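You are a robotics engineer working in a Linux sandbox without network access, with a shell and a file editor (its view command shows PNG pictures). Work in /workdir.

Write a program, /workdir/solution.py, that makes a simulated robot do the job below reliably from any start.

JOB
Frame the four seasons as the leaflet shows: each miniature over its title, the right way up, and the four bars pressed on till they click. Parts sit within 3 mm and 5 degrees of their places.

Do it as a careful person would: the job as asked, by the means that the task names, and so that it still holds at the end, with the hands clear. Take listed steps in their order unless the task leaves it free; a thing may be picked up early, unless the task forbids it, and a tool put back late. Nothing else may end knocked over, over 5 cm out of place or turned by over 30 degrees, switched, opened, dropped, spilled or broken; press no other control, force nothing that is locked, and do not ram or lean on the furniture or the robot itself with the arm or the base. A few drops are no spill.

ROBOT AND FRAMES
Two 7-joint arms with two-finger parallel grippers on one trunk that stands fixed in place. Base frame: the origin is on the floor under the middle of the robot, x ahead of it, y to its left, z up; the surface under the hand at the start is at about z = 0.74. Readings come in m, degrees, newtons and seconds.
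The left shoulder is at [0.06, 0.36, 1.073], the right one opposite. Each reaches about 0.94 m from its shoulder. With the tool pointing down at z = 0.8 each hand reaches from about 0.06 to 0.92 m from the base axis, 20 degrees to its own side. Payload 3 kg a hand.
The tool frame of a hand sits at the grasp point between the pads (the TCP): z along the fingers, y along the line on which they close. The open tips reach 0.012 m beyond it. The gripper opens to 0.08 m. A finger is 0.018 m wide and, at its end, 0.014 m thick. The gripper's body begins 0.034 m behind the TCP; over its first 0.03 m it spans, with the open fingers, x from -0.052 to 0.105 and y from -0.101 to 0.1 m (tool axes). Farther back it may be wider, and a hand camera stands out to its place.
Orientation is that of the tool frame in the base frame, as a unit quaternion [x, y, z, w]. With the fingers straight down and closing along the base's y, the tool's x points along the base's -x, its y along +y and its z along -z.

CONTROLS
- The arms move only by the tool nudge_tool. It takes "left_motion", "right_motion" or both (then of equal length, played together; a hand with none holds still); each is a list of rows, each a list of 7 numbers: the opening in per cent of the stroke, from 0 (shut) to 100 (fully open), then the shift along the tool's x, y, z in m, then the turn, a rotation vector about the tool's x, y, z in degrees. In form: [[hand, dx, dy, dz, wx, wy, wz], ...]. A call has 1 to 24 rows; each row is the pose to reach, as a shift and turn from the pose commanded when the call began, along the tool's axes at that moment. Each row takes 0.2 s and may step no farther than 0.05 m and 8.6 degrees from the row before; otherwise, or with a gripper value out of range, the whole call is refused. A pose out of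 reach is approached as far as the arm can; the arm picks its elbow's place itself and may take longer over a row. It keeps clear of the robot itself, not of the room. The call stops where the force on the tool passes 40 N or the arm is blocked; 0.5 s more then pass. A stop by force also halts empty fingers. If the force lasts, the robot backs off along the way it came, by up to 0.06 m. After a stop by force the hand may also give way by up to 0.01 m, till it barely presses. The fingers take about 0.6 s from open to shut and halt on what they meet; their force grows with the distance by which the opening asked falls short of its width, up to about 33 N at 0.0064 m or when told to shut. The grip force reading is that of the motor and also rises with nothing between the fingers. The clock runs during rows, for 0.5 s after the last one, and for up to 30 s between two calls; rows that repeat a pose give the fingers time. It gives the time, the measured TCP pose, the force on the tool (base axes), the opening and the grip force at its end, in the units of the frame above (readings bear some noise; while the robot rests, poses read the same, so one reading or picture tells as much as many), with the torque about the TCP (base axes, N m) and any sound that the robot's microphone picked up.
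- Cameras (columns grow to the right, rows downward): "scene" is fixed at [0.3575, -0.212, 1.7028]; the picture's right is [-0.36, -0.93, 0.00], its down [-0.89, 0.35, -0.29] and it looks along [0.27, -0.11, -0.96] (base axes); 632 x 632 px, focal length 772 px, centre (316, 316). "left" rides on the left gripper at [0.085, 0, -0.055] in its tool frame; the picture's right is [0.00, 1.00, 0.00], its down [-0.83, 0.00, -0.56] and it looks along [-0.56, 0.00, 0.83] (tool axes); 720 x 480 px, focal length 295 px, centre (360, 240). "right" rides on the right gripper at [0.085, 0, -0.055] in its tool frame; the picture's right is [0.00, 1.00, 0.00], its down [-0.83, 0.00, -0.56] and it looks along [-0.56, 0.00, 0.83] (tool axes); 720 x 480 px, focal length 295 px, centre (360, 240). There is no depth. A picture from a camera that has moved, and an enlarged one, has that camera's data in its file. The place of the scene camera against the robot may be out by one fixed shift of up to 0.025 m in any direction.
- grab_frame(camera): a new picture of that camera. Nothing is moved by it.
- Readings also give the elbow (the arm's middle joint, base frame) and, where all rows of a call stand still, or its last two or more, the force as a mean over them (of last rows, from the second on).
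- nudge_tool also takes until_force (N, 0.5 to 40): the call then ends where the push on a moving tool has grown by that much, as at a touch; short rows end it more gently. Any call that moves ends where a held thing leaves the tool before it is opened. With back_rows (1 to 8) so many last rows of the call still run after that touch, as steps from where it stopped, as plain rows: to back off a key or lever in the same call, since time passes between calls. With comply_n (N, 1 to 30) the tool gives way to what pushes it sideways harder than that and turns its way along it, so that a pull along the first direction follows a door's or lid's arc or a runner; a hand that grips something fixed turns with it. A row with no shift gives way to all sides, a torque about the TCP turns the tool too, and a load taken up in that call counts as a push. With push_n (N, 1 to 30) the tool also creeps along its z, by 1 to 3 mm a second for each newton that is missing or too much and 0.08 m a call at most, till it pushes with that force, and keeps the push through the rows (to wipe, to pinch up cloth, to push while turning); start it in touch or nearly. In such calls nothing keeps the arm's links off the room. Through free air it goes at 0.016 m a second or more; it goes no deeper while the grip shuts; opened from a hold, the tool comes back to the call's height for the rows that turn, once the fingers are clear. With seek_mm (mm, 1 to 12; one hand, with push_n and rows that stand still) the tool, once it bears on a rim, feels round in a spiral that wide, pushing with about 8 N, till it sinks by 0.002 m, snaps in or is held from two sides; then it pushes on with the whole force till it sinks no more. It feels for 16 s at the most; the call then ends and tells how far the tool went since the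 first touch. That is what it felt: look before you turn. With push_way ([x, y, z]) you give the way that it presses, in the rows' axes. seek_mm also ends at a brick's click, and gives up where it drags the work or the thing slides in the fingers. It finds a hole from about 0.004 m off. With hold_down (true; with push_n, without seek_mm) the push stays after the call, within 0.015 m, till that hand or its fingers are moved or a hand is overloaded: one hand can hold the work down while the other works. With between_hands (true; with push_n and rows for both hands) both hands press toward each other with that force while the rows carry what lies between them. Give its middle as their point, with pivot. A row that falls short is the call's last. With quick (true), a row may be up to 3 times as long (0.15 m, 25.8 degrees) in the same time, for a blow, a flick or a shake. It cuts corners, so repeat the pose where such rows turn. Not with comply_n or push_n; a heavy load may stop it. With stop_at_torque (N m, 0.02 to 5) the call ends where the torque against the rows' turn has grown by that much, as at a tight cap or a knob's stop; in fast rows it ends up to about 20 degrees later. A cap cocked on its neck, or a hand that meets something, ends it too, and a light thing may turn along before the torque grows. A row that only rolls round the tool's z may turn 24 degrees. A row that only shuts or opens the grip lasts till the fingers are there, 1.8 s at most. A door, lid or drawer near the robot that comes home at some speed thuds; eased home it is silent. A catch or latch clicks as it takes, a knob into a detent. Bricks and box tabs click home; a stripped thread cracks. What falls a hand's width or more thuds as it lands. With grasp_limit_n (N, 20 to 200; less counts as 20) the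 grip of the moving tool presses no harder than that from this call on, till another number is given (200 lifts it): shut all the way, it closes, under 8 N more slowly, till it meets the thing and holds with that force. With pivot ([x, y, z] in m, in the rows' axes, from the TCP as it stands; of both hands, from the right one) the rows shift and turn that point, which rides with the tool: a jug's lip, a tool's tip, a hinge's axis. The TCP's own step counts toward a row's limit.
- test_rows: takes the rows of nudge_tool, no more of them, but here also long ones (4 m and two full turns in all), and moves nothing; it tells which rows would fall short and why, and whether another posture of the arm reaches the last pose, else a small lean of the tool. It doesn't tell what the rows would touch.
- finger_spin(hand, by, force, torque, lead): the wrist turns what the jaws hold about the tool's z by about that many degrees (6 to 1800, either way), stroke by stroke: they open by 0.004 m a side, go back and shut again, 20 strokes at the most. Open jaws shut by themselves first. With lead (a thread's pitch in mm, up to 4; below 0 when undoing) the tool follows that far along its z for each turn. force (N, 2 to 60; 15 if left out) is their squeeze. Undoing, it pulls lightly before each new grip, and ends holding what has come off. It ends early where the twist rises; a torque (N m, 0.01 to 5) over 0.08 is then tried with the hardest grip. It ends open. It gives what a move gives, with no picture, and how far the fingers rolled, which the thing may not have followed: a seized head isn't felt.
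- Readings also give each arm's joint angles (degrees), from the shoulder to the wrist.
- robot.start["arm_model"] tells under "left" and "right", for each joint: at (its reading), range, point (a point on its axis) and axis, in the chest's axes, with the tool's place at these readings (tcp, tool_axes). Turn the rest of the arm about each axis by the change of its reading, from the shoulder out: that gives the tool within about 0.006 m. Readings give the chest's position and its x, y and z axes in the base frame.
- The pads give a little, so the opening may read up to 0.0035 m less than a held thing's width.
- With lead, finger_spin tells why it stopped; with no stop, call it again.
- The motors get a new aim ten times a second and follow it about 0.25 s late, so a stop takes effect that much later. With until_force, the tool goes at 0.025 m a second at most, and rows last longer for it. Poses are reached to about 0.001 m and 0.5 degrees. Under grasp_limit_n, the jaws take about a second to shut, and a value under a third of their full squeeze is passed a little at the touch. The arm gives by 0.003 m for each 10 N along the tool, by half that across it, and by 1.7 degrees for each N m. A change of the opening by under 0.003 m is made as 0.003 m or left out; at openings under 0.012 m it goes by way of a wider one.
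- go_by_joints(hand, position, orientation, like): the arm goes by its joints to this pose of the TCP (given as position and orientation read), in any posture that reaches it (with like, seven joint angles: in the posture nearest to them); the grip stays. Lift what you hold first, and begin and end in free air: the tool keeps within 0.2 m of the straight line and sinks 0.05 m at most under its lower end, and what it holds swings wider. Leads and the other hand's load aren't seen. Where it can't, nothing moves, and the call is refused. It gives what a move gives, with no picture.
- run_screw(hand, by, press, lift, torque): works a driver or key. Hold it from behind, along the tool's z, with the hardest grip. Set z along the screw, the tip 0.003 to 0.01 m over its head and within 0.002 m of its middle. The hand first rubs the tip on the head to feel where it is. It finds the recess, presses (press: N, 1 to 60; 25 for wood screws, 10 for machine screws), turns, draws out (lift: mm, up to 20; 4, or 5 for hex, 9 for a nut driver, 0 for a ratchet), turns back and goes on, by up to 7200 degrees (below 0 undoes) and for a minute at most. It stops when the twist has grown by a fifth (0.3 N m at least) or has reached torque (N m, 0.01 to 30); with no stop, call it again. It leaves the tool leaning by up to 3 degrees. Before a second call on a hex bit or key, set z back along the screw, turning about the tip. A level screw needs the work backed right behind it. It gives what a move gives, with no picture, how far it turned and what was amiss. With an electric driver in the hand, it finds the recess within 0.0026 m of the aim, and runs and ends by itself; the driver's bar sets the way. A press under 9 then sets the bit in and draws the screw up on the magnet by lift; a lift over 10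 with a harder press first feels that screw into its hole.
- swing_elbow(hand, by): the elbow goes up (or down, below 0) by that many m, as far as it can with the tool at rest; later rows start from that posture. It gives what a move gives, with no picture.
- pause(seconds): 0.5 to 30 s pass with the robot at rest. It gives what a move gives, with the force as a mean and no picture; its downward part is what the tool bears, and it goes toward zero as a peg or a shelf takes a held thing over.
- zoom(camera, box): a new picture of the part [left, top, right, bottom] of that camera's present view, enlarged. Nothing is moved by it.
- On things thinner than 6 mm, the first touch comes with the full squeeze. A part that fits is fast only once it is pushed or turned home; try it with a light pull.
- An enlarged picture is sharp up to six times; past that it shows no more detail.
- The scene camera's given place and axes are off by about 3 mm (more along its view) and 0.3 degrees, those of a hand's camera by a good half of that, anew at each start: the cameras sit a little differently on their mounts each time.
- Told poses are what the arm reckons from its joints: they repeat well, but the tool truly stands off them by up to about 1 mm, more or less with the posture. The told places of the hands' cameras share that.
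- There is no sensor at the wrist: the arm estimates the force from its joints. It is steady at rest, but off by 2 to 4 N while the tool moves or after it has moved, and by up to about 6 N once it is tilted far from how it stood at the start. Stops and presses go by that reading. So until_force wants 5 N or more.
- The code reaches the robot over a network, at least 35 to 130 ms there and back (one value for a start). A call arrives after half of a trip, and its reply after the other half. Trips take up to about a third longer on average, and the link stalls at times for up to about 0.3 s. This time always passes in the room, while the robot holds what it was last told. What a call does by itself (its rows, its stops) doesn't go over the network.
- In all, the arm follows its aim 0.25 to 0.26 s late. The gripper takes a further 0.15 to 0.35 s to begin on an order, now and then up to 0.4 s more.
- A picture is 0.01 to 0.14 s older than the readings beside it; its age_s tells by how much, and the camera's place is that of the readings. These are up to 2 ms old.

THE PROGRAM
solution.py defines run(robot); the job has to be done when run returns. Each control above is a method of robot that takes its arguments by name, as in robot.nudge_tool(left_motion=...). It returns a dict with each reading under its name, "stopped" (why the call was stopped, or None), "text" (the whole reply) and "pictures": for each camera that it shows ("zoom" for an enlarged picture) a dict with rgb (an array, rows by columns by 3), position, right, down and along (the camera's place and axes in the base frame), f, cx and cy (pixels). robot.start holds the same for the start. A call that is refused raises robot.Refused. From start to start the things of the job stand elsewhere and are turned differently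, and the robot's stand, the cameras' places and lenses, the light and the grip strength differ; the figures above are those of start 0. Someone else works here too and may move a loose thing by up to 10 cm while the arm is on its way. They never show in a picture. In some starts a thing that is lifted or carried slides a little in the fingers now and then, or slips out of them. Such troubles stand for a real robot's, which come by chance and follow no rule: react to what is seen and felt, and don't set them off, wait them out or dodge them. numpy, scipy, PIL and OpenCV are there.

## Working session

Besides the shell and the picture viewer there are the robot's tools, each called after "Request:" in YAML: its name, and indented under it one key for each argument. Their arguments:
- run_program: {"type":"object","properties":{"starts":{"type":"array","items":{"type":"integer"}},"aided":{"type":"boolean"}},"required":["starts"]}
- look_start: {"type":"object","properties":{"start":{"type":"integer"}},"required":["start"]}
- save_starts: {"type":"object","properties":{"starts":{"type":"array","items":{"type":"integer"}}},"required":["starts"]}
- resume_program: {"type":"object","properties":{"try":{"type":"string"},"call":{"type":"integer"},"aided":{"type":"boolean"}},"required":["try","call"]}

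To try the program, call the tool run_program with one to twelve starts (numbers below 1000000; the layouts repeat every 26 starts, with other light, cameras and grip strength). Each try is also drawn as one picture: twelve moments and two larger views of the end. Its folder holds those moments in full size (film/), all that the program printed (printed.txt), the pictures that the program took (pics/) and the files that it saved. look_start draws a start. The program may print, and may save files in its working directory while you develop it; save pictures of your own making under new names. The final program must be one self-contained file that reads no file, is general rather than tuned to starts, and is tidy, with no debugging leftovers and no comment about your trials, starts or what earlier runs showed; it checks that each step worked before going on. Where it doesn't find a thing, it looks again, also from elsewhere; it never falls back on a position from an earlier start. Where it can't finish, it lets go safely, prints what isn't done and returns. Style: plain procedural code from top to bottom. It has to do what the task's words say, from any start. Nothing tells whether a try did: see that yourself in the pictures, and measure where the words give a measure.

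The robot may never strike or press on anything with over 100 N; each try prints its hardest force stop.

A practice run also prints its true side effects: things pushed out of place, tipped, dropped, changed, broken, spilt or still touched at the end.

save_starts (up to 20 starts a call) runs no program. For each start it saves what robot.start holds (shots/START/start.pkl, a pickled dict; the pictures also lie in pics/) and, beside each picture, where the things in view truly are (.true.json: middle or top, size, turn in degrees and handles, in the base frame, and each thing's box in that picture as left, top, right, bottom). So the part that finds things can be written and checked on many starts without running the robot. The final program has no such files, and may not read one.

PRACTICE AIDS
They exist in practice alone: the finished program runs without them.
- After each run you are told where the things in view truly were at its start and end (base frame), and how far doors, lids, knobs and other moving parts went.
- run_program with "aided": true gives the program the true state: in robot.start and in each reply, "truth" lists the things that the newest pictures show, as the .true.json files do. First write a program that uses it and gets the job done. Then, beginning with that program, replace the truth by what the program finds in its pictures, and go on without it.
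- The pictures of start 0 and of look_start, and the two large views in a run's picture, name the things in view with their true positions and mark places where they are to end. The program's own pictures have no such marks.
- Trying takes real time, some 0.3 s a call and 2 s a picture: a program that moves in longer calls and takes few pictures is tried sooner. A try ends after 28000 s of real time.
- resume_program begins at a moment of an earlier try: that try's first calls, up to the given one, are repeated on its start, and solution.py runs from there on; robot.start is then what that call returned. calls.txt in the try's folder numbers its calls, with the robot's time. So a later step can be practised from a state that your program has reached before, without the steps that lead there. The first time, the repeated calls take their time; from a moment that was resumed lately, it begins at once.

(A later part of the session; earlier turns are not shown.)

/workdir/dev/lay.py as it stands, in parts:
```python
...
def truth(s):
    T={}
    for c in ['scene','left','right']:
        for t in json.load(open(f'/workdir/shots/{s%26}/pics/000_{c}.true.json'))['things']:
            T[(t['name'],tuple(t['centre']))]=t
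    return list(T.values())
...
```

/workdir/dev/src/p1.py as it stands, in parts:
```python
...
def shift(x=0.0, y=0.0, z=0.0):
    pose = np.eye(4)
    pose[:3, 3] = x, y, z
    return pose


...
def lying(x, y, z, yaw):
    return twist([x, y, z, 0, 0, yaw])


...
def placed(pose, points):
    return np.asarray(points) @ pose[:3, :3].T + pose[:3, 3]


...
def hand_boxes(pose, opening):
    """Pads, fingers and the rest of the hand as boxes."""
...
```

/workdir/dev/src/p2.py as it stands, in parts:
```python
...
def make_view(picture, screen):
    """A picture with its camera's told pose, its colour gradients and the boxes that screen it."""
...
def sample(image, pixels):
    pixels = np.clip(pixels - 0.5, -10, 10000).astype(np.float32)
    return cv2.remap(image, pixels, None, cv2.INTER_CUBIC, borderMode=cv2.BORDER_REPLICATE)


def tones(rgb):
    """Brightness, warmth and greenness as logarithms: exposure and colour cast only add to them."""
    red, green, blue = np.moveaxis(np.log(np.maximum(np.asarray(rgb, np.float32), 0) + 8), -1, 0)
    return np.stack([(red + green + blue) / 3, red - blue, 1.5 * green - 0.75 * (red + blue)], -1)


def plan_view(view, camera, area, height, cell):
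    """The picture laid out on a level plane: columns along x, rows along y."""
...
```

```bash
cd /workdir && cat dev/src/p2.py && cat dev/t1.py && cat dev/base.py && cat dev/lay.py
```

```text
# ---------------------------------------------------------------- pictures

def make_view(picture, screen):
    """A picture with its camera's told pose, its colour gradients and the boxes that screen it."""
    told = shift(*picture["position"])
    axes = np.column_stack([picture[name] for name in ("right", "down", "along")])
    told[:3, :3] = Rotation.from_matrix(axes).as_matrix()
    rgb = np.asarray(picture["rgb"], np.float32)
    smooth = cv2.GaussianBlur(rgb, (0, 0), 0.7)
    slopes = [cv2.Sobel(smooth, cv2.CV_32F, dx, 1 - dx, scale=1 / 8) for dx in (1, 0)]
    return Record(rgb=rgb, slopes=slopes, told=told, f=picture["f"], screen=screen,
                  centre=np.array([picture["cx"], picture["cy"]]))


def project(view, camera, points):
    seen = local(camera, points)
    return view.centre + view.f * seen[..., :2] / np.maximum(seen[..., 2:], 1e-4)


def in_picture(view, pixels, margin=0.0):
    size = np.array(view.rgb.shape[1::-1])
    return ((pixels > margin) & (pixels < size - margin)).all(-1)


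def sample(image, pixels):
    pixels = np.clip(pixels - 0.5, -10, 10000).astype(np.float32)
    return cv2.remap(image, pixels, None, cv2.INTER_CUBIC, borderMode=cv2.BORDER_REPLICATE)


def tones(rgb):
    """Brightness, warmth and greenness as logarithms: exposure and colour cast only add to them."""
    red, green, blue = np.moveaxis(np.log(np.maximum(np.asarray(rgb, np.float32), 0) + 8), -1, 0)
    return np.stack([(red + green + blue) / 3, red - blue, 1.5 * green - 0.75 * (red + blue)], -1)


def plan_view(view, camera, area, height, cell):
    """The picture laid out on a level plane: columns along x, rows along y."""
    xs, ys = np.arange(area[0], area[1], cell), np.arange(area[2], area[3], cell)
    points = np.stack([*np.meshgrid(xs, ys), np.full((len(ys), len(xs)), height)], -1)
    pixels = project(view, camera, points)
    seen = in_picture(view, pixels)
    seen[seen] = ~hidden(camera[:3, 3], points[seen], view.screen, 0.002)
    blur = 0.4 * cell * view.f / max(camera[2, 3] - height, 0.05)
    rgb = sample(cv2.GaussianBlur(view.rgb, (0, 0), blur), pixels)
    if seen.any():
        rgb[~seen] = np.median(rgb[seen], axis=0)
    return Record(rgb=rgb, tones=tones(rgb), seen=seen, points=points, cell=cell)


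# ---------------------------------------------------------------- finding things roughly

def canvas(size, rim, cell):
    """Coordinates, four to a cell, over a rectangle and a rim round it."""
    counts = np.round((np.array(size[:2]) + 2 * rim) / cell).astype(int) * 4
    return np.meshgrid(*[(np.arange(n) - (n - 1) / 2) * cell / 4 for n in counts])


def shrunk(rgb):
    small = cv2.resize(rgb, None, fx=0.25, fy=0.25, interpolation=cv2.INTER_AREA)
    return tones(cv2.GaussianBlur(small, (0, 0), 0.6))


def miniature_pattern(season, cell, around):
    """The painting: birches left, a bush right, ground below; with a rim in the given colour."""
    x, y = canvas(SIZE[season], -0.001 if around is None else 0.005, cell)
    sky, ground, crown, bush = PAINT[season]
    rgb = np.full((*x.shape, 3), sky, np.float32)
    rgb[y < -0.011] = ground
    rgb[np.hypot((x - 0.019) / 0.011, (y + 0.005) / 0.008) < 1] = bush
    rgb[np.hypot((x + 0.0105) / 0.020, (y - 0.0065) / 0.0155) < 1] = crown
    for trunk in (-0.016, -0.0105, -0.005):
        rgb[(abs(x - trunk) < 0.0006) & (abs(y - 0.001) < 0.015)] = TRUNK_RGB
    if around is not None:
        rgb[(abs(x) > SIZE[season][0] / 2) | (abs(y) > SIZE[season][1] / 2)] = around
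    return shrunk(rgb)


def board_pattern(cell, filled):
    """The board with its mat and titles, and with the parts of the filled seats."""
    x, y = canvas(BOARD, 0.006, cell)
    rgb = np.full((*x.shape, 3), TABLE_RGB, np.float32)
    rgb[(abs(x) < BOARD[0] / 2) & (abs(y) < BOARD[1] / 2)] = WOOD_RGB
    rgb[(abs(x) < MAT[0] / 2) & (abs(y) < MAT[1] / 2)] = MAT_RGB
    for seat, (kind, left, up, yaw) in enumerate(SEATS):
        half = SIZE[kind][1::-1] / 2 if yaw else SIZE[kind][:2] / 2
        inside = (abs(x - left) < half[0]) & (abs(y - up) < half[1])
        if kind in SEASONS:
            rgb[inside] = np.mean(PAINT[kind], axis=0) if seat in filled else WOOD_RGB
            rgb[(abs(x - left) < 0.026) & (abs(y - up + 0.0325) < 0.0045)] = TITLE_RGB
        elif seat in filled:
            rgb[inside] = np.array(WOOD_RGB) * 0.55
    return shrunk(rgb)


def best_matches(plan, patterns, step, allowed):
    """For each pattern: the score, middle and turn of its best match where the middle is allowed."""
    rows, columns = plan.seen.shape
    side = int(np.hypot(rows, columns))
    best = {name: (-1.0, plan.points[0, 0], 0.0) for name in patterns}
    for yaw in np.arange(0, 180, step):
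        warp = cv2.getRotationMatrix2D(((columns - 1) / 2, (rows - 1) / 2), yaw, 1)
        warp[:, 2] += (side - columns) / 2, (side - rows) / 2
        image = cv2.warpAffine(plan.tones, warp, (side, side), borderMode=cv2.BORDER_REPLICATE)
        mask = cv2.warpAffine(allowed.astype(np.uint8), warp, (side, side), flags=cv2.INTER_NEAREST)
        for (name, pattern), flip in itertools.product(patterns.items(), (0, 180)):
            height, width = pattern.shape[:2]
            left, top, wide, high = cv2.boundingRect(mask)
            left, top = max(left - width // 2, 0), max(top - height // 2, 0)
            part = image[top:top + high + height - 1, left:left + wide + width - 1]
            if part.shape[0] < height or part.shape[1] < width:
                continue
            scores = cv2.matchTemplate(part, np.rot90(pattern, flip // 90).copy(), cv2.TM_CCOEFF_NORMED)
            scores *= mask[top + height // 2:, left + width // 2:][:len(scores), :scores.shape[1]]
            _, score, _, (column, row) = cv2.minMaxLoc(scores)
            if score > best[name][0]:
                middle = (left + column + (width - 1) / 2, top + row + (height - 1) / 2, 1)
                offset = cv2.invertAffineTransform(warp) @ middle * plan.cell
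                best[name] = score, plan.points[0, 0] + (*offset, 0), yaw + flip
    return best


def find_stripes(plan, allowed):
    """Thin, straight gold lines on a dark ground, as (middle, turn, length)."""
    light = cv2.GaussianBlur(np.log(plan.rgb[..., :2].mean(-1).clip(0) + 8), (0, 0), 0.7)
    disc = cv2.getStructuringElement(cv2.MORPH_ELLIPSE, (int(0.009 / plan.cell) | 1,) * 2)
    ridge = cv2.morphologyEx(light, cv2.MORPH_TOPHAT, disc)
    warmth = cv2.GaussianBlur(plan.tones[..., 1], (0, 0), 1) - np.median(plan.tones[..., 1])
    gold = (ridge > 0.22) & (warmth > 0.4) & allowed & plan.seen
    stripes = []
    lines = cv2.HoughLinesP(gold.astype(np.uint8), 1, np.pi / 360, int(0.06 / plan.cell),
                            minLineLength=0.10 / plan.cell, maxLineGap=0.003 / plan.cell)
    points, weights = plan.points[gold], ridge[gold]
    for line in [] if lines is None else lines[:, 0]:
        ends = plan.points[line[1], line[0]], plan.points[line[3], line[2]]
        middle, along = np.mean(ends, axis=0), (ends[1] - ends[0]) / np.linalg.norm(ends[1] - ends[0])
        for _ in range(3):
            near = np.flatnonzero(abs(np.cross(points - middle, along)[:, 2]) < 0.0025)
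            near = near[np.argsort((points[near] - middle) @ along)]
            steps = (points[near] - middle) @ along
            runs = np.r_[0, np.cumsum(np.diff(steps) > 0.0045)]
            near = near[runs == runs[abs(steps).argmin()]]
            middle = np.average(points[near], axis=0, weights=weights[near])
            along = np.linalg.svd(points[near] - middle, full_matrices=False)[2][0]
        steps = (points[near] - middle) @ along
        middle = middle + along * (steps.min() + steps.max()) / 2
        if all(np.linalg.norm(middle - other[0]) > 0.008 for other in stripes):
            stripes.append((middle, np.degrees(np.arctan2(along[1], along[0])), np.ptp(steps)))
    return stripes


def find_limits(plan, board):
    """The wall's y, the x of the leaflet's foot and of the table's front, and what is bare table."""
    warmth = cv2.GaussianBlur(plan.tones[..., 1], (0, 0), 1)
    on_board = local(board, plan.points)
    middle_strip = (abs(on_board[..., 0]) < 0.005) & (abs(on_board[..., 1]) < 0.06) & plan.seen
    table = np.quantile(warmth[plan.seen], 0.25)
    bare = (warmth < table + 0.4 * (np.median(warmth[middle_strip]) - table)) & plan.seen
    _, labels, stats, _ = cv2.connectedComponentsWithStats(bare.astype(np.uint8))
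    bare = labels == 1 + stats[1:, cv2.CC_STAT_AREA].argmax()
    x, y = plan.points[..., 0], plan.points[..., 1]
    wall = np.median(np.where(bare, y, np.inf).min(0)[bare.sum(0) > 0.2 / plan.cell])
    across = (y[:, 0] > wall + 0.18) & (y[:, 0] < wall + 0.50)
    foot = np.quantile(np.where(bare, x, -np.inf).max(1)[across], 0.7)
    front = np.median(np.where(bare, x, np.inf).min(1)[across])
    return wall, foot, front, bare


# ---------------------------------------------------------------- measuring things exactly

ALWAYS, SIDE_HIDDEN, SIDE_SHOWN = 0, -1, 1
ANY_CHANGE, LESS_BLUE, LESS_WARM, LESS_GOLD = (0, 0, 0), (0, 0, -1), (-0.7, 0, 0.7), (-0.7, -0.7, 0)


def rectangle(pose, size, when, change, inward=False, spacing=0.005):
    """Edge marks round a rectangle, one a row: point, way along, way out, when seen, colour change."""
    marks = []
    for axis, side in itertools.product((0, 1), (-1, 1)):
        along, out = np.eye(3)[axis], np.eye(3)[1 - axis] * side
        count = max(int(size[axis] / spacing), 4 if size[axis] > 0.01 else 1)
        for step in ((np.arange(count) + 0.5) / count - 0.5) * (size[axis] - 0.003):
            point = along * step + out * size[1 - axis] / 2
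            marks.append([*placed(pose, point), *pose[:3, :3] @ along,
                          *pose[:3, :3] @ (-out if inward else out), when, *change])
    return np.array(marks)


def stripe_marks(pose, kind):
    length, _, height = SIZE[kind]
    return rectangle(pose @ shift(z=height), (length - 0.002, STRIPE_WIDTH), ALWAYS, LESS_GOLD)


def part_marks(kind):
    size = SIZE[kind]
    top = shift(z=size[2])
    if kind in SEASONS:
        return np.vstack([rectangle(top, size - 0.0003, ALWAYS, ANY_CHANGE, spacing=0.003),
                          rectangle(shift(), size, SIDE_SHOWN, ANY_CHANGE)])
    ends = rectangle(top, (size[0] - 0.002, STRIPE_WIDTH), ALWAYS, LESS_GOLD)
    ends = ends[ends[:, 6] != 0]
    return np.vstack([stripe_marks(shift(), kind), rectangle(top, size - 0.0003, SIDE_HIDDEN, ANY_CHANGE),
                      np.repeat(ends, 7, axis=0)])


def seat_on_board(seat):
    _, x, y, yaw = SEATS[seat]
    return lying(x, y, BOARD[2], yaw)


def board_marks(filled):
    marks = [rectangle(shift(z=MAT[2]), MAT, SIDE_HIDDEN, LESS_BLUE),
             rectangle(shift(z=BOARD[2] - 0.0002), BOARD, SIDE_HIDDEN, LESS_WARM)]
    for seat, (kind, x, y, _) in enumerate(SEATS):
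        if kind in SEASONS and seat not in filled:
            marks.append(rectangle(shift(x, y, MAT[2]), WINDOW, SIDE_HIDDEN, LESS_BLUE, inward=True))
        elif kind not in SEASONS and seat in filled:
            marks.append(stripe_marks(seat_on_board(seat), kind))
    return np.vstack(marks)


def find_edges(view, camera, marks, pose, boxes, reach):
    """Searches across each visible mark for its edge; gives marks, edge pixels, normals, strengths."""
    eye, points = camera[:3, 3], placed(pose, marks[:, :3])
    along, out = marks[:, 3:6] @ pose[:3, :3].T, marks[:, 6:9] @ pose[:3, :3].T
    facing = ((eye - points) * out).sum(1) / np.linalg.norm(eye - points, axis=1)
    due = (marks[:, 9] == ALWAYS) | np.where(marks[:, 9] == SIDE_SHOWN, facing > 0.12, facing < 0.01)
    due &= in_picture(view, project(view, camera, points), 4)
    due &= ~hidden(eye, points, view.screen, 0.0015) & ~hidden(eye, points, boxes, 0.001)
    marks, points, along, out = marks[due], points[due], along[due], out[due]
    if not len(marks):
        return marks, np.zeros((0, 2)), np.zeros((0, 2)), np.zeros(0)
    pixels = project(view, camera, points)
    tangent = project(view, camera, points + 0.001 * along) - pixels
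    normal = tangent[:, ::-1] * (1, -1) / np.linalg.norm(tangent, axis=1, keepdims=True)
    normal *= np.sign(((project(view, camera, points + 0.001 * out) - pixels) * normal).sum(1))[:, None]
    radius = np.maximum(reach * view.f / np.linalg.norm(eye - points, axis=1), 2.0)
    steps = np.linspace(-1, 1, 49)
    probes = pixels[:, None] + (radius[:, None] * steps)[..., None] * normal[:, None]
    change = np.mean([sample(view.slopes[axis], probes + k * tangent[:, None]) * normal[:, axis, None, None]
                      for k in (-1.2, -0.6, 0, 0.6, 1.2) for axis in (0, 1)], axis=0) * 2
    strength = np.where(marks[:, 10:].any(1)[:, None], (change * marks[:, None, 10:]).sum(-1),
                        np.linalg.norm(change, axis=-1))
    peaks = (strength[:, 1:-1] >= strength[:, :-2]) & (strength[:, 1:-1] > strength[:, 2:])
    best = (np.where(peaks, strength[:, 1:-1], 0) * (1 - 0.6 * steps[1:-1] ** 2)).argmax(1)
    rows = np.arange(len(marks))
    before, at, after = (strength[rows, best + k] for k in range(3))
    offset = np.clip(0.5 * (after - before) / np.maximum(2 * at - before - after, 1e-6), -0.5, 0.5)
    found = pixels + (radius * (steps[best + 1] + offset * (steps[1] - steps[0])))[:, None] * normal
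    return marks, found, normal, np.where(peaks[rows, best], at, 0)


def misses(view, camera, pose, edges):
    """By how many pixels each mark misses its edge."""
    marks, found, normal, _ = edges
    return ((project(view, camera, placed(pose, marks[:, :3])) - found) * normal).sum(1)


def adjust(errors, values, spread, trust, tolerance):
    """Robust least squares; the values are expected to be near 0, within their spread."""
    for _ in range(5):
        now = errors(values)
        slopes = np.column_stack([(errors(values + step) - now) * 1000 for step in np.diag(spread / 1000)])
        weighted = slopes.T * trust / (1 + (now / tolerance) ** 2) ** 2
        values = values - spread * np.linalg.solve(weighted @ slopes + np.eye(len(values)),
                                                   weighted @ now + values / spread)
    return values


def trust_in(edges):
    return np.clip(edges[3] / 4 - 0.25, 0, 1)


def fit(view, camera, marks, guess, spread, boxes, reach):
    """Moves the guessed pose onto the edges; gives the pose and the share of marks that agree."""
    values, spread = np.zeros(6), np.array(spread, float)
    pixel = np.linalg.norm(camera[:3, 3] - guess[:3, 3]) / view.f
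    for radius in [reach, reach] + [r for r in (0.004, 0.002, 0.001) if r < reach] + [0.0007]:
        edges = find_edges(view, camera, marks, guess @ twist(values), boxes, radius)
        if len(edges[0]) < 15:
            return guess, 0.0
        values = adjust(lambda v: misses(view, camera, guess @ twist(v), edges), values, spread,
                        trust_in(edges), max(radius / pixel, 1.2))
    pose = guess @ twist(values)
    agree = (abs(misses(view, camera, pose, edges)) < max(0.0003 / pixel, 0.8)) & (edges[3] > 2)
    return pose, agree.mean()


import sys,glob,pickle,time
sys.path.insert(0,'dev')
exec(open('dev/src/p1.py').read()+open('dev/src/p2.py').read())
from lay import truth
AREA=(0.28,1.02,-0.70,0.20)
ims=[]
for f in sorted(glob.glob('runs/007*/P.pkl')):
    s=int(f.split('start')[1].split('/')[0]); t,c,r=pickle.load(open(f,'rb'))[0]
    H=shift(*r['right_position']); H[:3,:3]=Rotation.from_quat(r['right_orientation']).as_matrix()
    v=make_view(c,hand_boxes(H,.08)); cam=v.told; T=truth(s); t0=time.time()
    def err(name,P,per=360,add=0):
        t=min([t for t in T if t['name'].startswith(name)],key=lambda t:np.hypot(*(t['centre'][:2]-P[:2,3])))
        return f"({(P[0,3]-t['centre'][0])*1e3:.0f},{(P[1,3]-t['centre'][1])*1e3:.0f},{(yaw_of(P)-t['yaw']-add+per/2)%per-per/2:.0f})"
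    pl=plan_view(v,cam,AREA,.759,.003)
    sc,m,yaw=best_matches(pl,{'b':board_pattern(.003,[])},4,pl.seen)['b']
    o=f'{s} board {sc:.2f}'
    fits=[fit(v,cam,board_marks([]),lying(m[0],m[1],.74,yaw+k),(.01,.01,.005,.3,.3,3),[],.006) for k in (0,180)]
    B,q=max(fits,key=lambda f:f[1]); o+=f' q {fits[0][1]:.2f}/{fits[1][1]:.2f} '+err('frame b',B)
    pl=plan_view(v,cam,AREA,.74,.002); wall,foot,front,bare=find_limits(pl,B); o+=f' wall {wall:.3f} foot {foot:.3f} front {front:.3f} t={time.time()-t0:.1f}\n   '
    pl=plan_view(v,cam,AREA,.756,.0025); ok=pl.seen&(pl.points[...,0]<foot)&(pl.points[...,1]>wall)
    M=best_matches(pl,{k:miniature_pattern(k,.0025,TABLE_RGB) for k in SEASONS},8,ok)
    for k,(sc,m,yaw) in M.items():
        P,q=fit(v,cam,part_marks(k),lying(m[0],m[1],.74,yaw),(.01,.01,.002,.3,.3,5),[],.004); o+=f' {k[:3]} {sc:.2f} q{q:.2f}'+err(k,P)
    o+=f' t={time.time()-t0:.1f}\n   '
    pl=plan_view(v,cam,AREA,.764,.001)
    for m,yaw,l in find_stripes(pl,(pl.points[...,0]<foot)&(pl.points[...,1]>wall)):
        k='long bar' if l>.19 else 'short bar'
        P,q=fit(v,cam,part_marks(k),lying(m[0],m[1],.74,yaw),(.01,.01,.002,.3,.3,5),[],.002); o+=f' {l*1e3:.0f} q{q:.2f}'+err(k[:4],P,180,0 if l>.19 else 90)
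    print(o,f't={time.time()-t0:.1f}'); ims.append(bare.astype('u1')*255)
cv2.imwrite('dev/a.png',np.vstack([np.hstack(ims[:4]),np.hstack(ims[4:])]))
import numpy as np, cv2, pickle
from scipy.spatial.transform import Rotation as Rot

def pose(r,h):
    return np.array(r[h+'_position']), Rot.from_quat(r[h+'_orientation'])
def move(robot,r,h,p,R,g=100,**kw):
    p0,R0=pose(r,h)
    d=R0.inv().apply(np.array(p)-p0); w=(R0.inv()*R).as_rotvec(degrees=True)
    n=int(max(1,np.ceil(np.linalg.norm(d)/0.04),np.ceil(np.linalg.norm(w)/8)))
    rows=[[g,*(d*k/n),*(w*k/n)] for k in range(1,n+1)]
    rows=[[float(v) for v in x] for x in rows]
    return robot.nudge_tool(**{h+'_motion':rows},**kw)
def down(yaw,pitch=0,roll=0):
    return Rot.from_euler('z',yaw,degrees=True)*Rot.from_euler('y',pitch,degrees=True)*Rot.from_euler('x',roll,degrees=True)*Rot.from_quat([0,1,0,0])
def proj(c,P):
    d=np.asarray(P)-c['position']; z=d@c['along']
    return np.stack([c['cx']+c['f']*(d@c['right'])/z,c['cy']+c['f']*(d@c['down'])/z],-1)
LOG=[]
def shot(robot,tag,cam,box=None):
    r=robot.grab_frame(camera=cam) if box is None else robot.zoom(camera=cam,box=[int(v) for v in box])
    c=list(r['pictures'].values())[0]
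    LOG.append((tag,c,{k:v for k,v in r.items() if k!='pictures'}))
    return c
def zoom_on(robot,tag,c,P,m=10,cam='right'):
    uv=proj(c,P); lo=np.maximum(uv.min(0)-m,0); hi=np.minimum(uv.max(0)+m,[c['rgb'].shape[1],c['rgb'].shape[0]])
    return shot(robot,tag,cam,[*lo,*hi])
def corners(t):
    a=np.radians(t['yaw']); R=np.array([[np.cos(a),-np.sin(a),0],[np.sin(a),np.cos(a),0],[0,0,1]])
    return np.array([R@(np.array(t['size'])*[i,j,k]/2)+t['centre'] for i in(-1,1) for j in (-1,1) for k in (-1,1)])
import pickle, numpy as np, cv2, json
def truth(s):
    T={}
    for c in ['scene','left','right']:
        for t in json.load(open(f'/workdir/shots/{s%26}/pics/000_{c}.true.json'))['things']:
            T[(t['name'],tuple(t['centre']))]=t
    return list(T.values())
if __name__=='__main__':
  for s in range(26):
    T=truth(s)
    L=[t for t in T if 'leaflet' in t['name']]
    far=sorted([(round(float(np.hypot(t['centre'][0]-.06,t['centre'][1]+.36)),3),t['name'][:6]) for t in T if 'bar' in t['name'] or 'mini' in t['name']])[::-1][:4]
    print(s,far,[(l['name'],l['centre'],l['size'],l['yaw'],l['tilt'],l['foot_top_z']) for l in L],[ (t['centre'][:2],t['yaw']) for t in T if 'grid' in t['name']][:1])
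```

```bash
cd /workdir && python dev/lay.py | cut -c1-330 && python -c "
import sys; sys.path.insert(0,'dev')
from lay import truth
for t in truth(0): print(t)
" && ls runs/007_start39 runs/007_start39/pics && cat runs/006_start0/printed.txt | head -60
```

```text
0 [(0.75, 'long f'), (0.707, 'long f'), (0.7, 'summer'), (0.641, 'spring')] [] [([0.565, 0.062], 90.0)]
1 [(0.756, 'long f'), (0.707, 'summer'), (0.7, 'long f'), (0.66, 'spring')] [] [([0.565, 0.062], 90.0)]
2 [(0.852, 'long f'), (0.779, 'long f'), (0.774, 'summer'), (0.748, 'spring')] [] [([0.665, 0.062], 90.0)]
3 [(0.782, 'long f'), (0.766, 'summer'), (0.755, 'long f'), (0.702, 'spring')] [] [([0.615, 0.112], 90.0)]
4 [(0.802, 'long f'), (0.781, 'short '), (0.779, 'summer'), (0.738, 'long f')] [] [([0.615, 0.112], 90.0)]
5 [(0.807, 'long f'), (0.765, 'long f'), (0.757, 'summer'), (0.73, 'short ')] [] [([0.615, 0.112], 90.0)]
6 [(0.811, 'long f'), (0.772, 'short '), (0.766, 'long f'), (0.758, 'summer')] [] [([0.615, 0.112], 90.0)]
7 [(0.802, 'spring'), (0.796, 'long f'), (0.783, 'summer'), (0.78, 'short ')] [] [([0.665, 0.062], 90.0)]
8 [(0.746, 'summer'), (0.734, 'long f'), (0.684, 'long f'), (0.657, 'short ')] [] [([0.565, 0.012], 90.0)]
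9 [(0.849, 'long f'), (0.82, 'summer'), (0.791, 'long f'), (0.765, 'short ')] [] [([0.665, 0.112], 90.0)]
10 [(0.807, 'long f'), (0.776, 'summer'), (0.751, 'long f'), (0.698, 'spring')] [] [([0.615, 0.112], 90.0)]
11 [(0.807, 'long f'), (0.777, 'short '), (0.771, 'summer'), (0.771, 'long f')] [] [([0.703, 0.112], 90.0)]
12 [(0.758, 'long f'), (0.73, 'long f'), (0.717, 'short '), (0.712, 'summer')] [] [([0.565, 0.112], 90.0)]
13 [(0.83, 'long f'), (0.816, 'long f'), (0.767, 'summer'), (0.74, 'spring')] [] [([0.665, 0.112], 90.0)]
14 [(0.849, 'summer'), (0.828, 'long f'), (0.774, 'long f'), (0.75, 'short ')] [] [([0.665, 0.112], 90.0)]
15 [(0.749, 'long f'), (0.72, 'short '), (0.716, 'summer'), (0.696, 'long f')] [] [([0.565, 0.112], 90.0)]
16 [(0.799, 'long f'), (0.764, 'long f'), (0.755, 'summer'), (0.681, 'spring')] [] [([0.615, 0.062], 90.0)]
17 [(0.787, 'long f'), (0.722, 'long f'), (0.695, 'spring'), (0.677, 'short ')] [] [([0.615, 0.112], 90.0)]
18 [(0.807, 'long f'), (0.775, 'summer'), (0.771, 'long f'), (0.705, 'short ')] [] [([0.703, 0.112], 90.0)]
19 [(0.762, 'long f'), (0.735, 'short '), (0.725, 'summer'), (0.725, 'long f')] [] [([0.653, 0.112], 90.0)]
20 [(0.785, 'long f'), (0.76, 'summer'), (0.717, 'long f'), (0.7, 'short ')] [] [([0.703, 0.112], 90.0)]
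21 [(0.806, 'long f'), (0.776, 'long f'), (0.765, 'summer'), (0.738, 'spring')] [] [([0.615, 0.112], 90.0)]
22 [(0.867, 'long f'), (0.811, 'long f'), (0.781, 'short '), (0.775, 'spring')] [] [([0.665, 0.112], 90.0)]
23 [(0.862, 'long f'), (0.818, 'long f'), (0.801, 'spring'), (0.768, 'summer')] [] [([0.665, 0.112], 90.0)]
24 [(0.809, 'long f'), (0.765, 'short '), (0.763, 'long f'), (0.715, 'summer')] [] [([0.615, 0.112], 90.0)]
25 [(0.758, 'long f'), (0.719, 'short '), (0.712, 'long f'), (0.698, 'summer')] [] [([0.565, 0.112], 90.0)]
{'name': 'frame backboard', 'centre': [0.601, -0.242, 0.752], 'size': [0.224, 0.194, 0.024], 'yaw': -93.0, 'tilt': 0, 'foot_top_z': [0.74, 0.764], 'box': [428, 182, 607, 291]}
{'name': 'autumn miniature', 'centre': [0.44, -0.436, 0.748], 'size': [0.068, 0.048, 0.016], 'yaw': 82.0, 'tilt': 0, 'foot_top_z': [0.74, 0.756], 'box': [367, 118, 426, 165]}
{'name': 'winter miniature', 'centre': [0.607, -0.427, 0.748], 'size': [0.068, 0.048, 0.016], 'yaw': -68.0, 'tilt': 0, 'foot_top_z': [0.74, 0.756], 'box': [369, 225, 418, 264]}
{'name': 'spring miniature', 'centre': [0.698, -0.424, 0.748], 'size': [0.068, 0.048, 0.016], 'yaw': -92.0, 'tilt': 0, 'foot_top_z': [0.74, 0.756], 'box': [373, 273, 413, 299]}
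{'name': 'summer miniature', 'centre': [0.743, -0.513, 0.748], 'size': [0.068, 0.048, 0.016], 'yaw': 24.0, 'tilt': 0, 'foot_top_z': [0.74, 0.756], 'box': [323, 285, 362, 321]}
{'name': 'long frame bar', 'centre': [0.761, -0.265, 0.752], 'size': [0.224, 0.018, 0.024], 'yaw': -89.0, 'tilt': 0, 'foot_top_z': [0.74, 0.764], 'box': [413, 303, 535, 320]}
{'name': 'short frame bar', 'centre': [0.635, -0.079, 0.752], 'size': [0.018, 0.157, 0.024], 'yaw': 95.0, 'tilt': 0, 'foot_top_z': [0.74, 0.764], 'box': [574, 216, 629, 299]}
{'name': 'long frame bar', 'centre': [0.8, -0.236, 0.752], 'size': [0.224, 0.018, 0.024], 'yaw': -92.0, 'tilt': 0, 'foot_top_z': [0.74, 0.764], 'box': [426, 319, 543, 334]}
{'name': 'short frame bar', 'centre': [0.572, 0.001, 0.752], 'size': [0.018, 0.157, 0.024], 'yaw': -99.0, 'tilt': 0, 'foot_top_z': [0.74, 0.764], 'box': [625, 178, 720, 272]}
{'name': 'rinsing grid', 'centre': [0.565, 0.062, 0.767], 'size': [0.044, 0.044, 0.054], 'yaw': 90.0, 'tilt': 0, 'foot_top_z': [0.74, 0.794], 'box': [688, 209, 720, 235]}
{'name': 'rinsing grid', 'centre': [0.653, 0.062, 0.767], 'size': [0.044, 0.044, 0.054], 'yaw': 90.0, 'tilt': 0, 'foot_top_z': [0.74, 0.794], 'box': [656, 255, 703, 288]}
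{'name': 'yellow rinsing cup', 'centre': [0.565, 0.145, 0.762], 'size': [0.054, 0.054, 0.045], 'yaw': 90.0, 'tilt': 0, 'foot_top_z': [0.74, 0.785]}
{'name': 'blue rinsing cup', 'centre': [0.653, 0.145, 0.762], 'size': [0.054, 0.054, 0.045], 'yaw': 90.0, 'tilt': 0, 'foot_top_z': [0.74, 0.785], 'box': [701, 255, 720, 287]}
{'name': 'rinsing grid', 'centre': [0.741, 0.062, 0.767], 'size': [0.044, 0.044, 0.054], 'yaw': 90.0, 'tilt': 0, 'foot_top_z': [0.74, 0.794], 'box': [631, 292, 670, 324]}
{'name': 'red rinsing cup', 'centre': [0.741, 0.145, 0.762], 'size': [0.054, 0.054, 0.045], 'yaw': 90.0, 'tilt': 0, 'foot_top_z': [0.74, 0.785], 'box': [671, 291, 720, 328]}
{'name': 'black thumb nut', 'centre': [0.77, 0.215, 0.748], 'size': [0.028, 0.028, 0.016], 'yaw': 90.0, 'tilt': 0, 'foot_top_z': [0.74, 0.756]}
runs/007_start39:
P.pkl
calls.txt
film
film.png
pics
printed.txt
solution.py

runs/007_start39/pics:
000_left.json
000_left.png
000_right.json
000_right.png
000_scene.json
000_scene.png
005_zoom.json
005_zoom.png
```

View /workdir/start0/pics/000_scene.png

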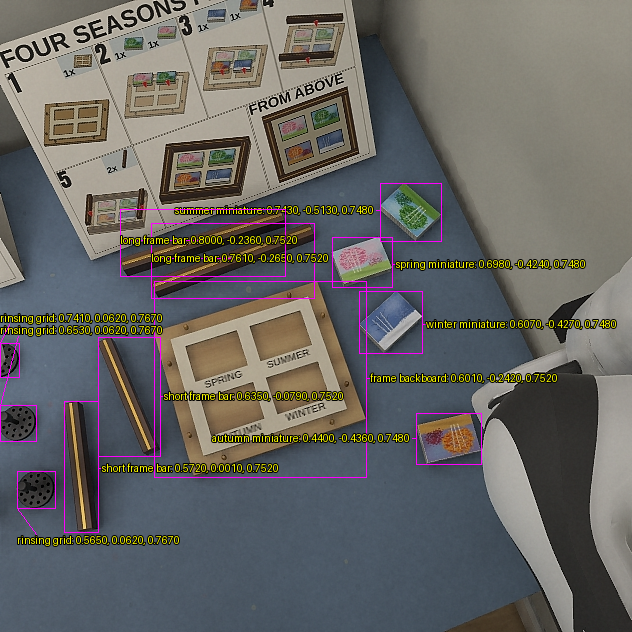

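```bash
cd /workdir && python -c "
import cv2,numpy as np
ims=[cv2.imread(f'runs/007_start{s}/pics/005_zoom.png') for s in (39,40,49,35)]
cv2.imwrite('dev/a.png',np.vstack([np.hstack(ims[:2]),np.hstack(ims[2:])]))
"; cat runs/007_start39/solution.py; cat runs/007_start39/calls.txt | cut -c1-200
```

```text
import numpy as np, cv2, pickle
from scipy.spatial.transform import Rotation as Rot

def pose(r,h):
    return np.array(r[h+'_position']), Rot.from_quat(r[h+'_orientation'])
def move(robot,r,h,p,R,g=100,**kw):
    p0,R0=pose(r,h)
    d=R0.inv().apply(np.array(p)-p0); w=(R0.inv()*R).as_rotvec(degrees=True)
    n=int(max(1,np.ceil(np.linalg.norm(d)/0.04),np.ceil(np.linalg.norm(w)/8)))
    rows=[[g,*(d*k/n),*(w*k/n)] for k in range(1,n+1)]
    rows=[[float(v) for v in x] for x in rows]
    return robot.nudge_tool(**{h+'_motion':rows},**kw)
def down(yaw,pitch=0,roll=0):
    return Rot.from_euler('z',yaw,degrees=True)*Rot.from_euler('y',pitch,degrees=True)*Rot.from_euler('x',roll,degrees=True)*Rot.from_quat([0,1,0,0])
def proj(c,P):
    d=np.asarray(P)-c['position']; z=d@c['along']
    return np.stack([c['cx']+c['f']*(d@c['right'])/z,c['cy']+c['f']*(d@c['down'])/z],-1)
LOG=[]
def shot(robot,tag,cam,box=None):
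    r=robot.grab_frame(camera=cam) if box is None else robot.zoom(camera=cam,box=[int(v) for v in box])
    c=list(r['pictures'].values())[0]
    LOG.append((tag,c,{k:v for k,v in r.items() if k!='pictures'}))
    return c
def zoom_on(robot,tag,c,P,m=10,cam='right'):
    uv=proj(c,P); lo=np.maximum(uv.min(0)-m,0); hi=np.minimum(uv.max(0)+m,[c['rgb'].shape[1],c['rgb'].shape[0]])
    return shot(robot,tag,cam,[*lo,*hi])
def corners(t):
    a=np.radians(t['yaw']); R=np.array([[np.cos(a),-np.sin(a),0],[np.sin(a),np.cos(a),0],[0,0,1]])
    return np.array([R@(np.array(t['size'])*[i,j,k]/2)+t['centre'] for i in(-1,1) for j in (-1,1) for k in (-1,1)])
def run(robot):
    r=robot.start
    r=move(robot,r,'left',[0.40,0.35,1.08],down(0))
    r=move(robot,r,'right',[0.62,-0.24,1.24],down(0,15)); r=move(robot,r,'right',[0.62,-0.24,1.24],down(0,15))
    c=shot(robot,'s','right',[105,0,615,340]); LOG[-1]=(LOG[-1][0],c,r)
    pickle.dump(LOG,open('P.pkl','wb'))
1 2.5 s nudge_tool
2 5.7 s nudge_tool
3 7.3 s nudge_tool
4 7.5 s zoom
```

View /workdir/dev/a.png

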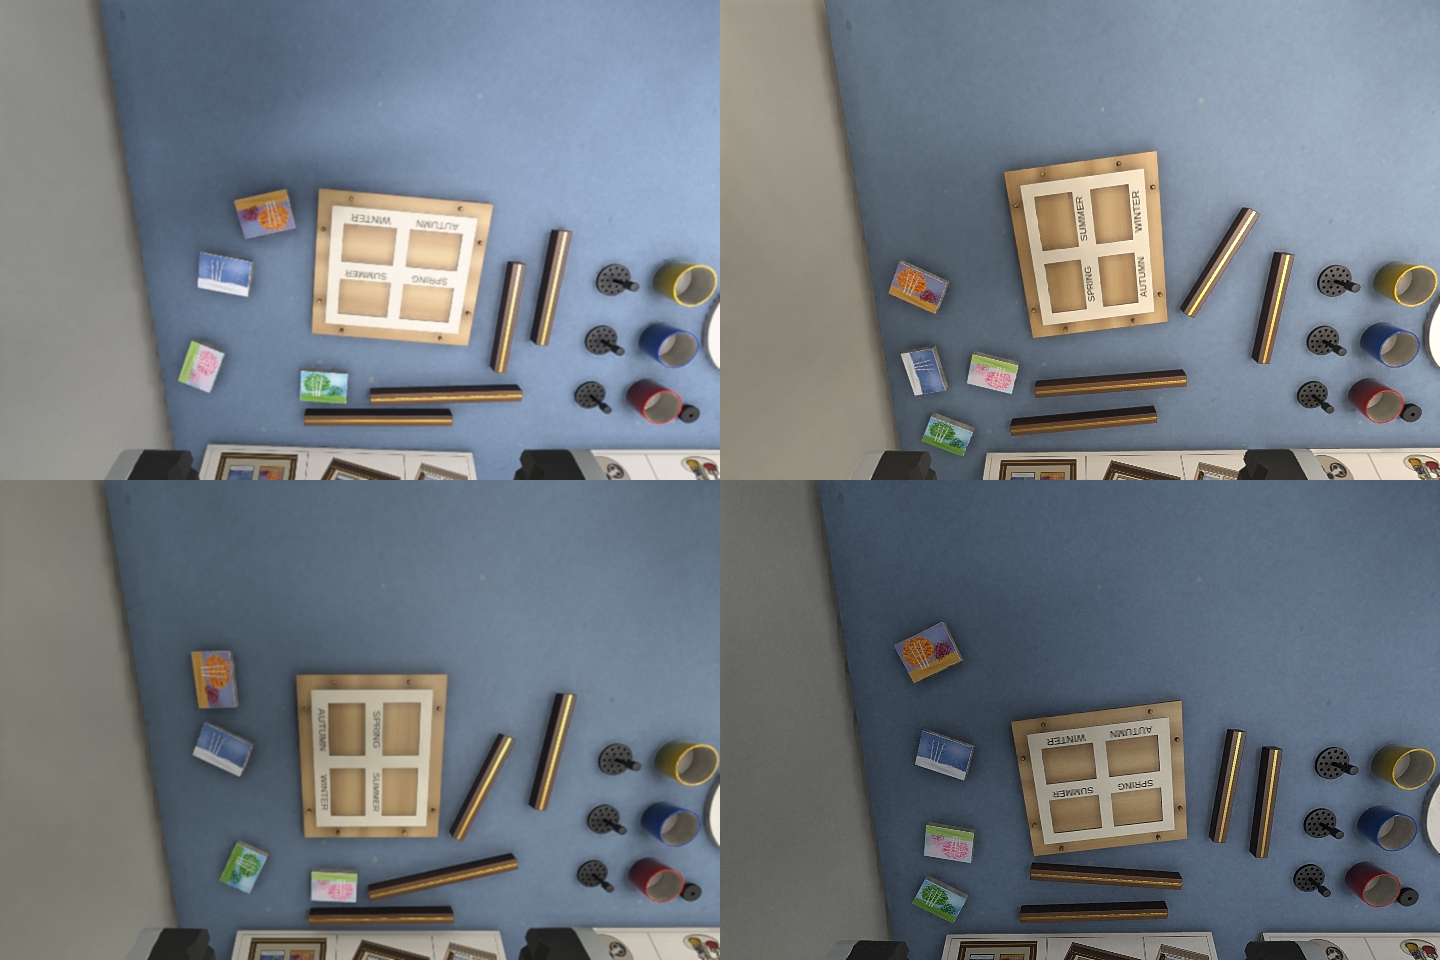

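```bash
cd /workdir && cat > dev/t2.py <<'E'
import sys,glob,pickle,time
sys.path.insert(0,'dev')
exec(open('dev/src/p1.py').read()+open('dev/src/p2.py').read())
from lay import truth
AREA=(0.28,1.02,-0.70,0.20)
ims=[]
for f in sorted(glob.glob('runs/007*/P.pkl')):
    s=int(f.split('start')[1].split('/')[0]); t,c,r=pickle.load(open(f,'rb'))[0]
    H=shift(*r['right_position']); H[:3,:3]=Rotation.from_quat(r['right_orientation']).as_matrix()
    v=make_view(c,hand_boxes(H,.08)); cam=v.told; T=truth(s)
    plan=plan_view(v,cam,(.5,.96,-.55,.15),.764,.001)
    light = cv2.GaussianBlur(np.log(plan.rgb[..., :2].mean(-1).clip(0) + 8), (0, 0), 0.7)
    disc = cv2.getStructuringElement(cv2.MORPH_ELLIPSE, (int(0.013 / plan.cell) | 1,) * 2)
    ridge = cv2.morphologyEx(light, cv2.MORPH_TOPHAT, disc)
    warmth = cv2.GaussianBlur(plan.tones[..., 1], (0, 0), 1) - np.median(plan.tones[..., 1])
    if s in (39,40,49): ims.append(np.vstack([np.clip(ridge*400,0,255),np.clip(warmth*200,0,255)]).astype('u1'))
    for t in T:
        if 'bar' in t['name']:
            P=lying(*t['centre'][:2],.764,t['yaw']+(90 if 'short' in t['name'] else 0))
            pts=placed(P,[(x,y,0) for y in np.arange(-.016,.0161,.001) for x in np.arange(-.05,.05,.002)]).reshape(33,-1,3)
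            px=(pts[...,:2]-plan.points[0,0,:2])/.001+.5
            R=sample(ridge,px).mean(1); W=sample(warmth,px).mean(1); L=sample(light,px).mean(1)-np.median(light); k=8+R[8:-8].argmax()
            print(s,t['name'][:5],'ridge %.2f warm %.2f'%(R[k],W[k]),'L',np.round(L[k-8:k+9:2],2),'W',np.round(W[k-8:k+9:4],2))
cv2.imwrite('dev/a.png',np.hstack(ims))
E
python dev/t2.py
```

```text
28 long  ridge 0.62 warm 0.97 L [-0.23 -0.18 -0.26 -0.    0.29  0.03 -0.34 -0.38 -0.4 ] W [0.68 0.96 0.97 0.97 0.4 ]
28 short ridge 0.71 warm 0.63 L [-0.17 -0.01 -0.08  0.28  0.62  0.19 -0.05  0.   -0.11] W [0.5  0.64 0.63 0.61 0.32]
28 long  ridge 0.56 warm 0.98 L [-0.4  -0.32 -0.36 -0.08  0.25  0.04 -0.22 -0.25 -0.29] W [0.58 0.96 0.98 1.04 0.54]
28 short ridge 0.73 warm 0.73 L [-0.08 -0.1  -0.1   0.09  0.6   0.33 -0.14 -0.06 -0.1 ] W [0.25 0.65 0.73 0.73 0.51]
33 long  ridge 0.58 warm 1.00 L [-0.27 -0.14 -0.17  0.07  0.31  0.14 -0.22 -0.33 -0.34] W [0.68 0.91 1.   0.91 0.38]
33 short ridge 0.61 warm 0.95 L [-0.13 -0.22 -0.22  0.06  0.41  0.26 -0.12 -0.15 -0.19] W [0.25 0.76 0.95 0.89 0.63]
33 long  ridge 0.51 warm 0.98 L [-0.47 -0.28 -0.29 -0.02  0.27  0.15 -0.11 -0.22 -0.23] W [0.6  0.88 0.98 1.03 0.53]
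33 short ridge 0.65 warm 0.90 L [-0.24 -0.14 -0.15  0.22  0.46  0.2  -0.18 -0.22 -0.12] W [0.59 0.81 0.9  0.78 0.26]
34 long  ridge 0.78 warm 0.68 L [-0.19 -0.07 -0.15  0.12  0.55  0.14 -0.24 -0.19 -0.35] W [0.45 0.66 0.68 0.64 0.2 ]
34 short ridge 0.81 warm 0.41 L [-0.26 -0.08 -0.15  0.14  0.62  0.17 -0.15 -0.05 -0.33] W [0.16 0.41 0.41 0.45 0.35]
34 long  ridge 0.68 warm 0.78 L [-0.4  -0.28 -0.31  0.02  0.37  0.04 -0.25 -0.23 -0.3 ] W [0.4  0.71 0.78 0.75 0.25]
34 short ridge 0.79 warm 0.43 L [-0.15 -0.03 -0.11  0.28  0.62  0.08 -0.1  -0.06 -0.17] W [0.33 0.47 0.43 0.41 0.11]
35 long  ridge 0.68 warm 1.02 L [-0.34 -0.14 -0.23 -0.15  0.33  0.15 -0.32 -0.34 -0.43] W [0.71 0.94 1.02 1.06 0.54]
35 short ridge 0.96 warm 0.88 L [-0.28  0.04 -0.05  0.14  0.84  0.44 -0.08  0.04 -0.08] W [0.55 0.67 0.88 0.79 0.4 ]
35 long  ridge 0.58 warm 1.02 L [-0.47 -0.37 -0.42 -0.17  0.21 -0.01 -0.29 -0.29 -0.35] W [0.62 0.98 1.02 1.08 0.58]
35 short ridge 0.94 warm 0.94 L [-0.04 -0.06 -0.16  0.44  0.74  0.02 -0.11 -0.11 -0.06] W [0.54 0.88 0.94 0.67 0.24]
39 long  ridge 0.56 warm 0.95 L [-0.16 -0.08 -0.05  0.22  0.4   0.21 -0.12 -0.26 -0.25] W [0.66 0.88 0.95 0.86 0.34]
39 short ridge 0.57 warm 0.64 L [-0.15  0.    0.01  0.33  0.56  0.34  0.02 -0.01 -0.04] W [0.51 0.61 0.64 0.62 0.32]
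39 long  ridge 0.57 warm 0.96 L [-0.53 -0.3  -0.28  0.03  0.31  0.17 -0.11 -0.24 -0.24] W [0.54 0.85 0.96 0.99 0.48]
39 short ridge 0.58 warm 0.60 L [-0.09  0.03  0.04  0.37  0.57  0.32  0.01 -0.03 -0.01] W [0.5  0.59 0.6  0.58 0.25]
40 long  ridge 0.57 warm 1.00 L [-0.25 -0.22 -0.25  0.05  0.21 -0.11 -0.37 -0.42 -0.4 ] W [0.7  1.   1.   0.91 0.35]
40 short ridge 0.64 warm 0.49 L [0.02 0.16 0.08 0.47 0.72 0.38 0.11 0.16 0.  ] W [0.48 0.59 0.49 0.58 0.28]
40 long  ridge 0.46 warm 1.00 L [-0.6  -0.41 -0.43 -0.25  0.07 -0.06 -0.31 -0.36 -0.39] W [0.63 0.92 1.   1.03 0.5 ]
40 short ridge 0.76 warm 0.78 L [-0.16 -0.   -0.07  0.26  0.68  0.32 -0.09 -0.05 -0.07] W [0.53 0.72 0.78 0.72 0.28]
48 long  ridge 0.79 warm 0.98 L [-0.2  -0.06 -0.13  0.22  0.58  0.16 -0.21 -0.24 -0.29] W [0.7  0.98 0.98 0.94 0.41]
48 short ridge 0.76 warm 0.99 L [-0.29 -0.1  -0.15  0.21  0.63  0.32 -0.12 -0.11 -0.09] W [0.57 0.77 0.99 0.83 0.34]
48 long  ridge 0.69 warm 0.98 L [-0.3  -0.16 -0.2   0.16  0.53  0.21 -0.1  -0.14 -0.17] W [0.57 0.93 0.98 0.99 0.47]
48 short ridge 0.81 warm 0.98 L [-0.11 -0.08 -0.09  0.46  0.68  0.13 -0.14 -0.14 -0.08] W [0.56 0.82 0.98 0.66 0.22]
49 long  ridge 0.55 warm 1.01 L [-0.2  -0.13 -0.1   0.17  0.31  0.12 -0.2  -0.32 -0.24] W [0.7  0.97 1.01 0.92 0.31]
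49 short ridge 0.71 warm 0.86 L [-0.19 -0.05 -0.02  0.41  0.66  0.39 -0.02 -0.06 -0.06] W [0.52 0.75 0.86 0.74 0.29]
49 long  ridge 0.44 warm 1.03 L [-0.56 -0.37 -0.33 -0.09  0.12  0.06 -0.16 -0.29 -0.31] W [0.62 0.92 1.03 1.04 0.56]
49 short ridge 0.75 warm 0.81 L [-0.04 -0.06  0.02  0.47  0.7   0.39 -0.01 -0.02 -0.21] W [0.28 0.72 0.81 0.68 0.51]
```

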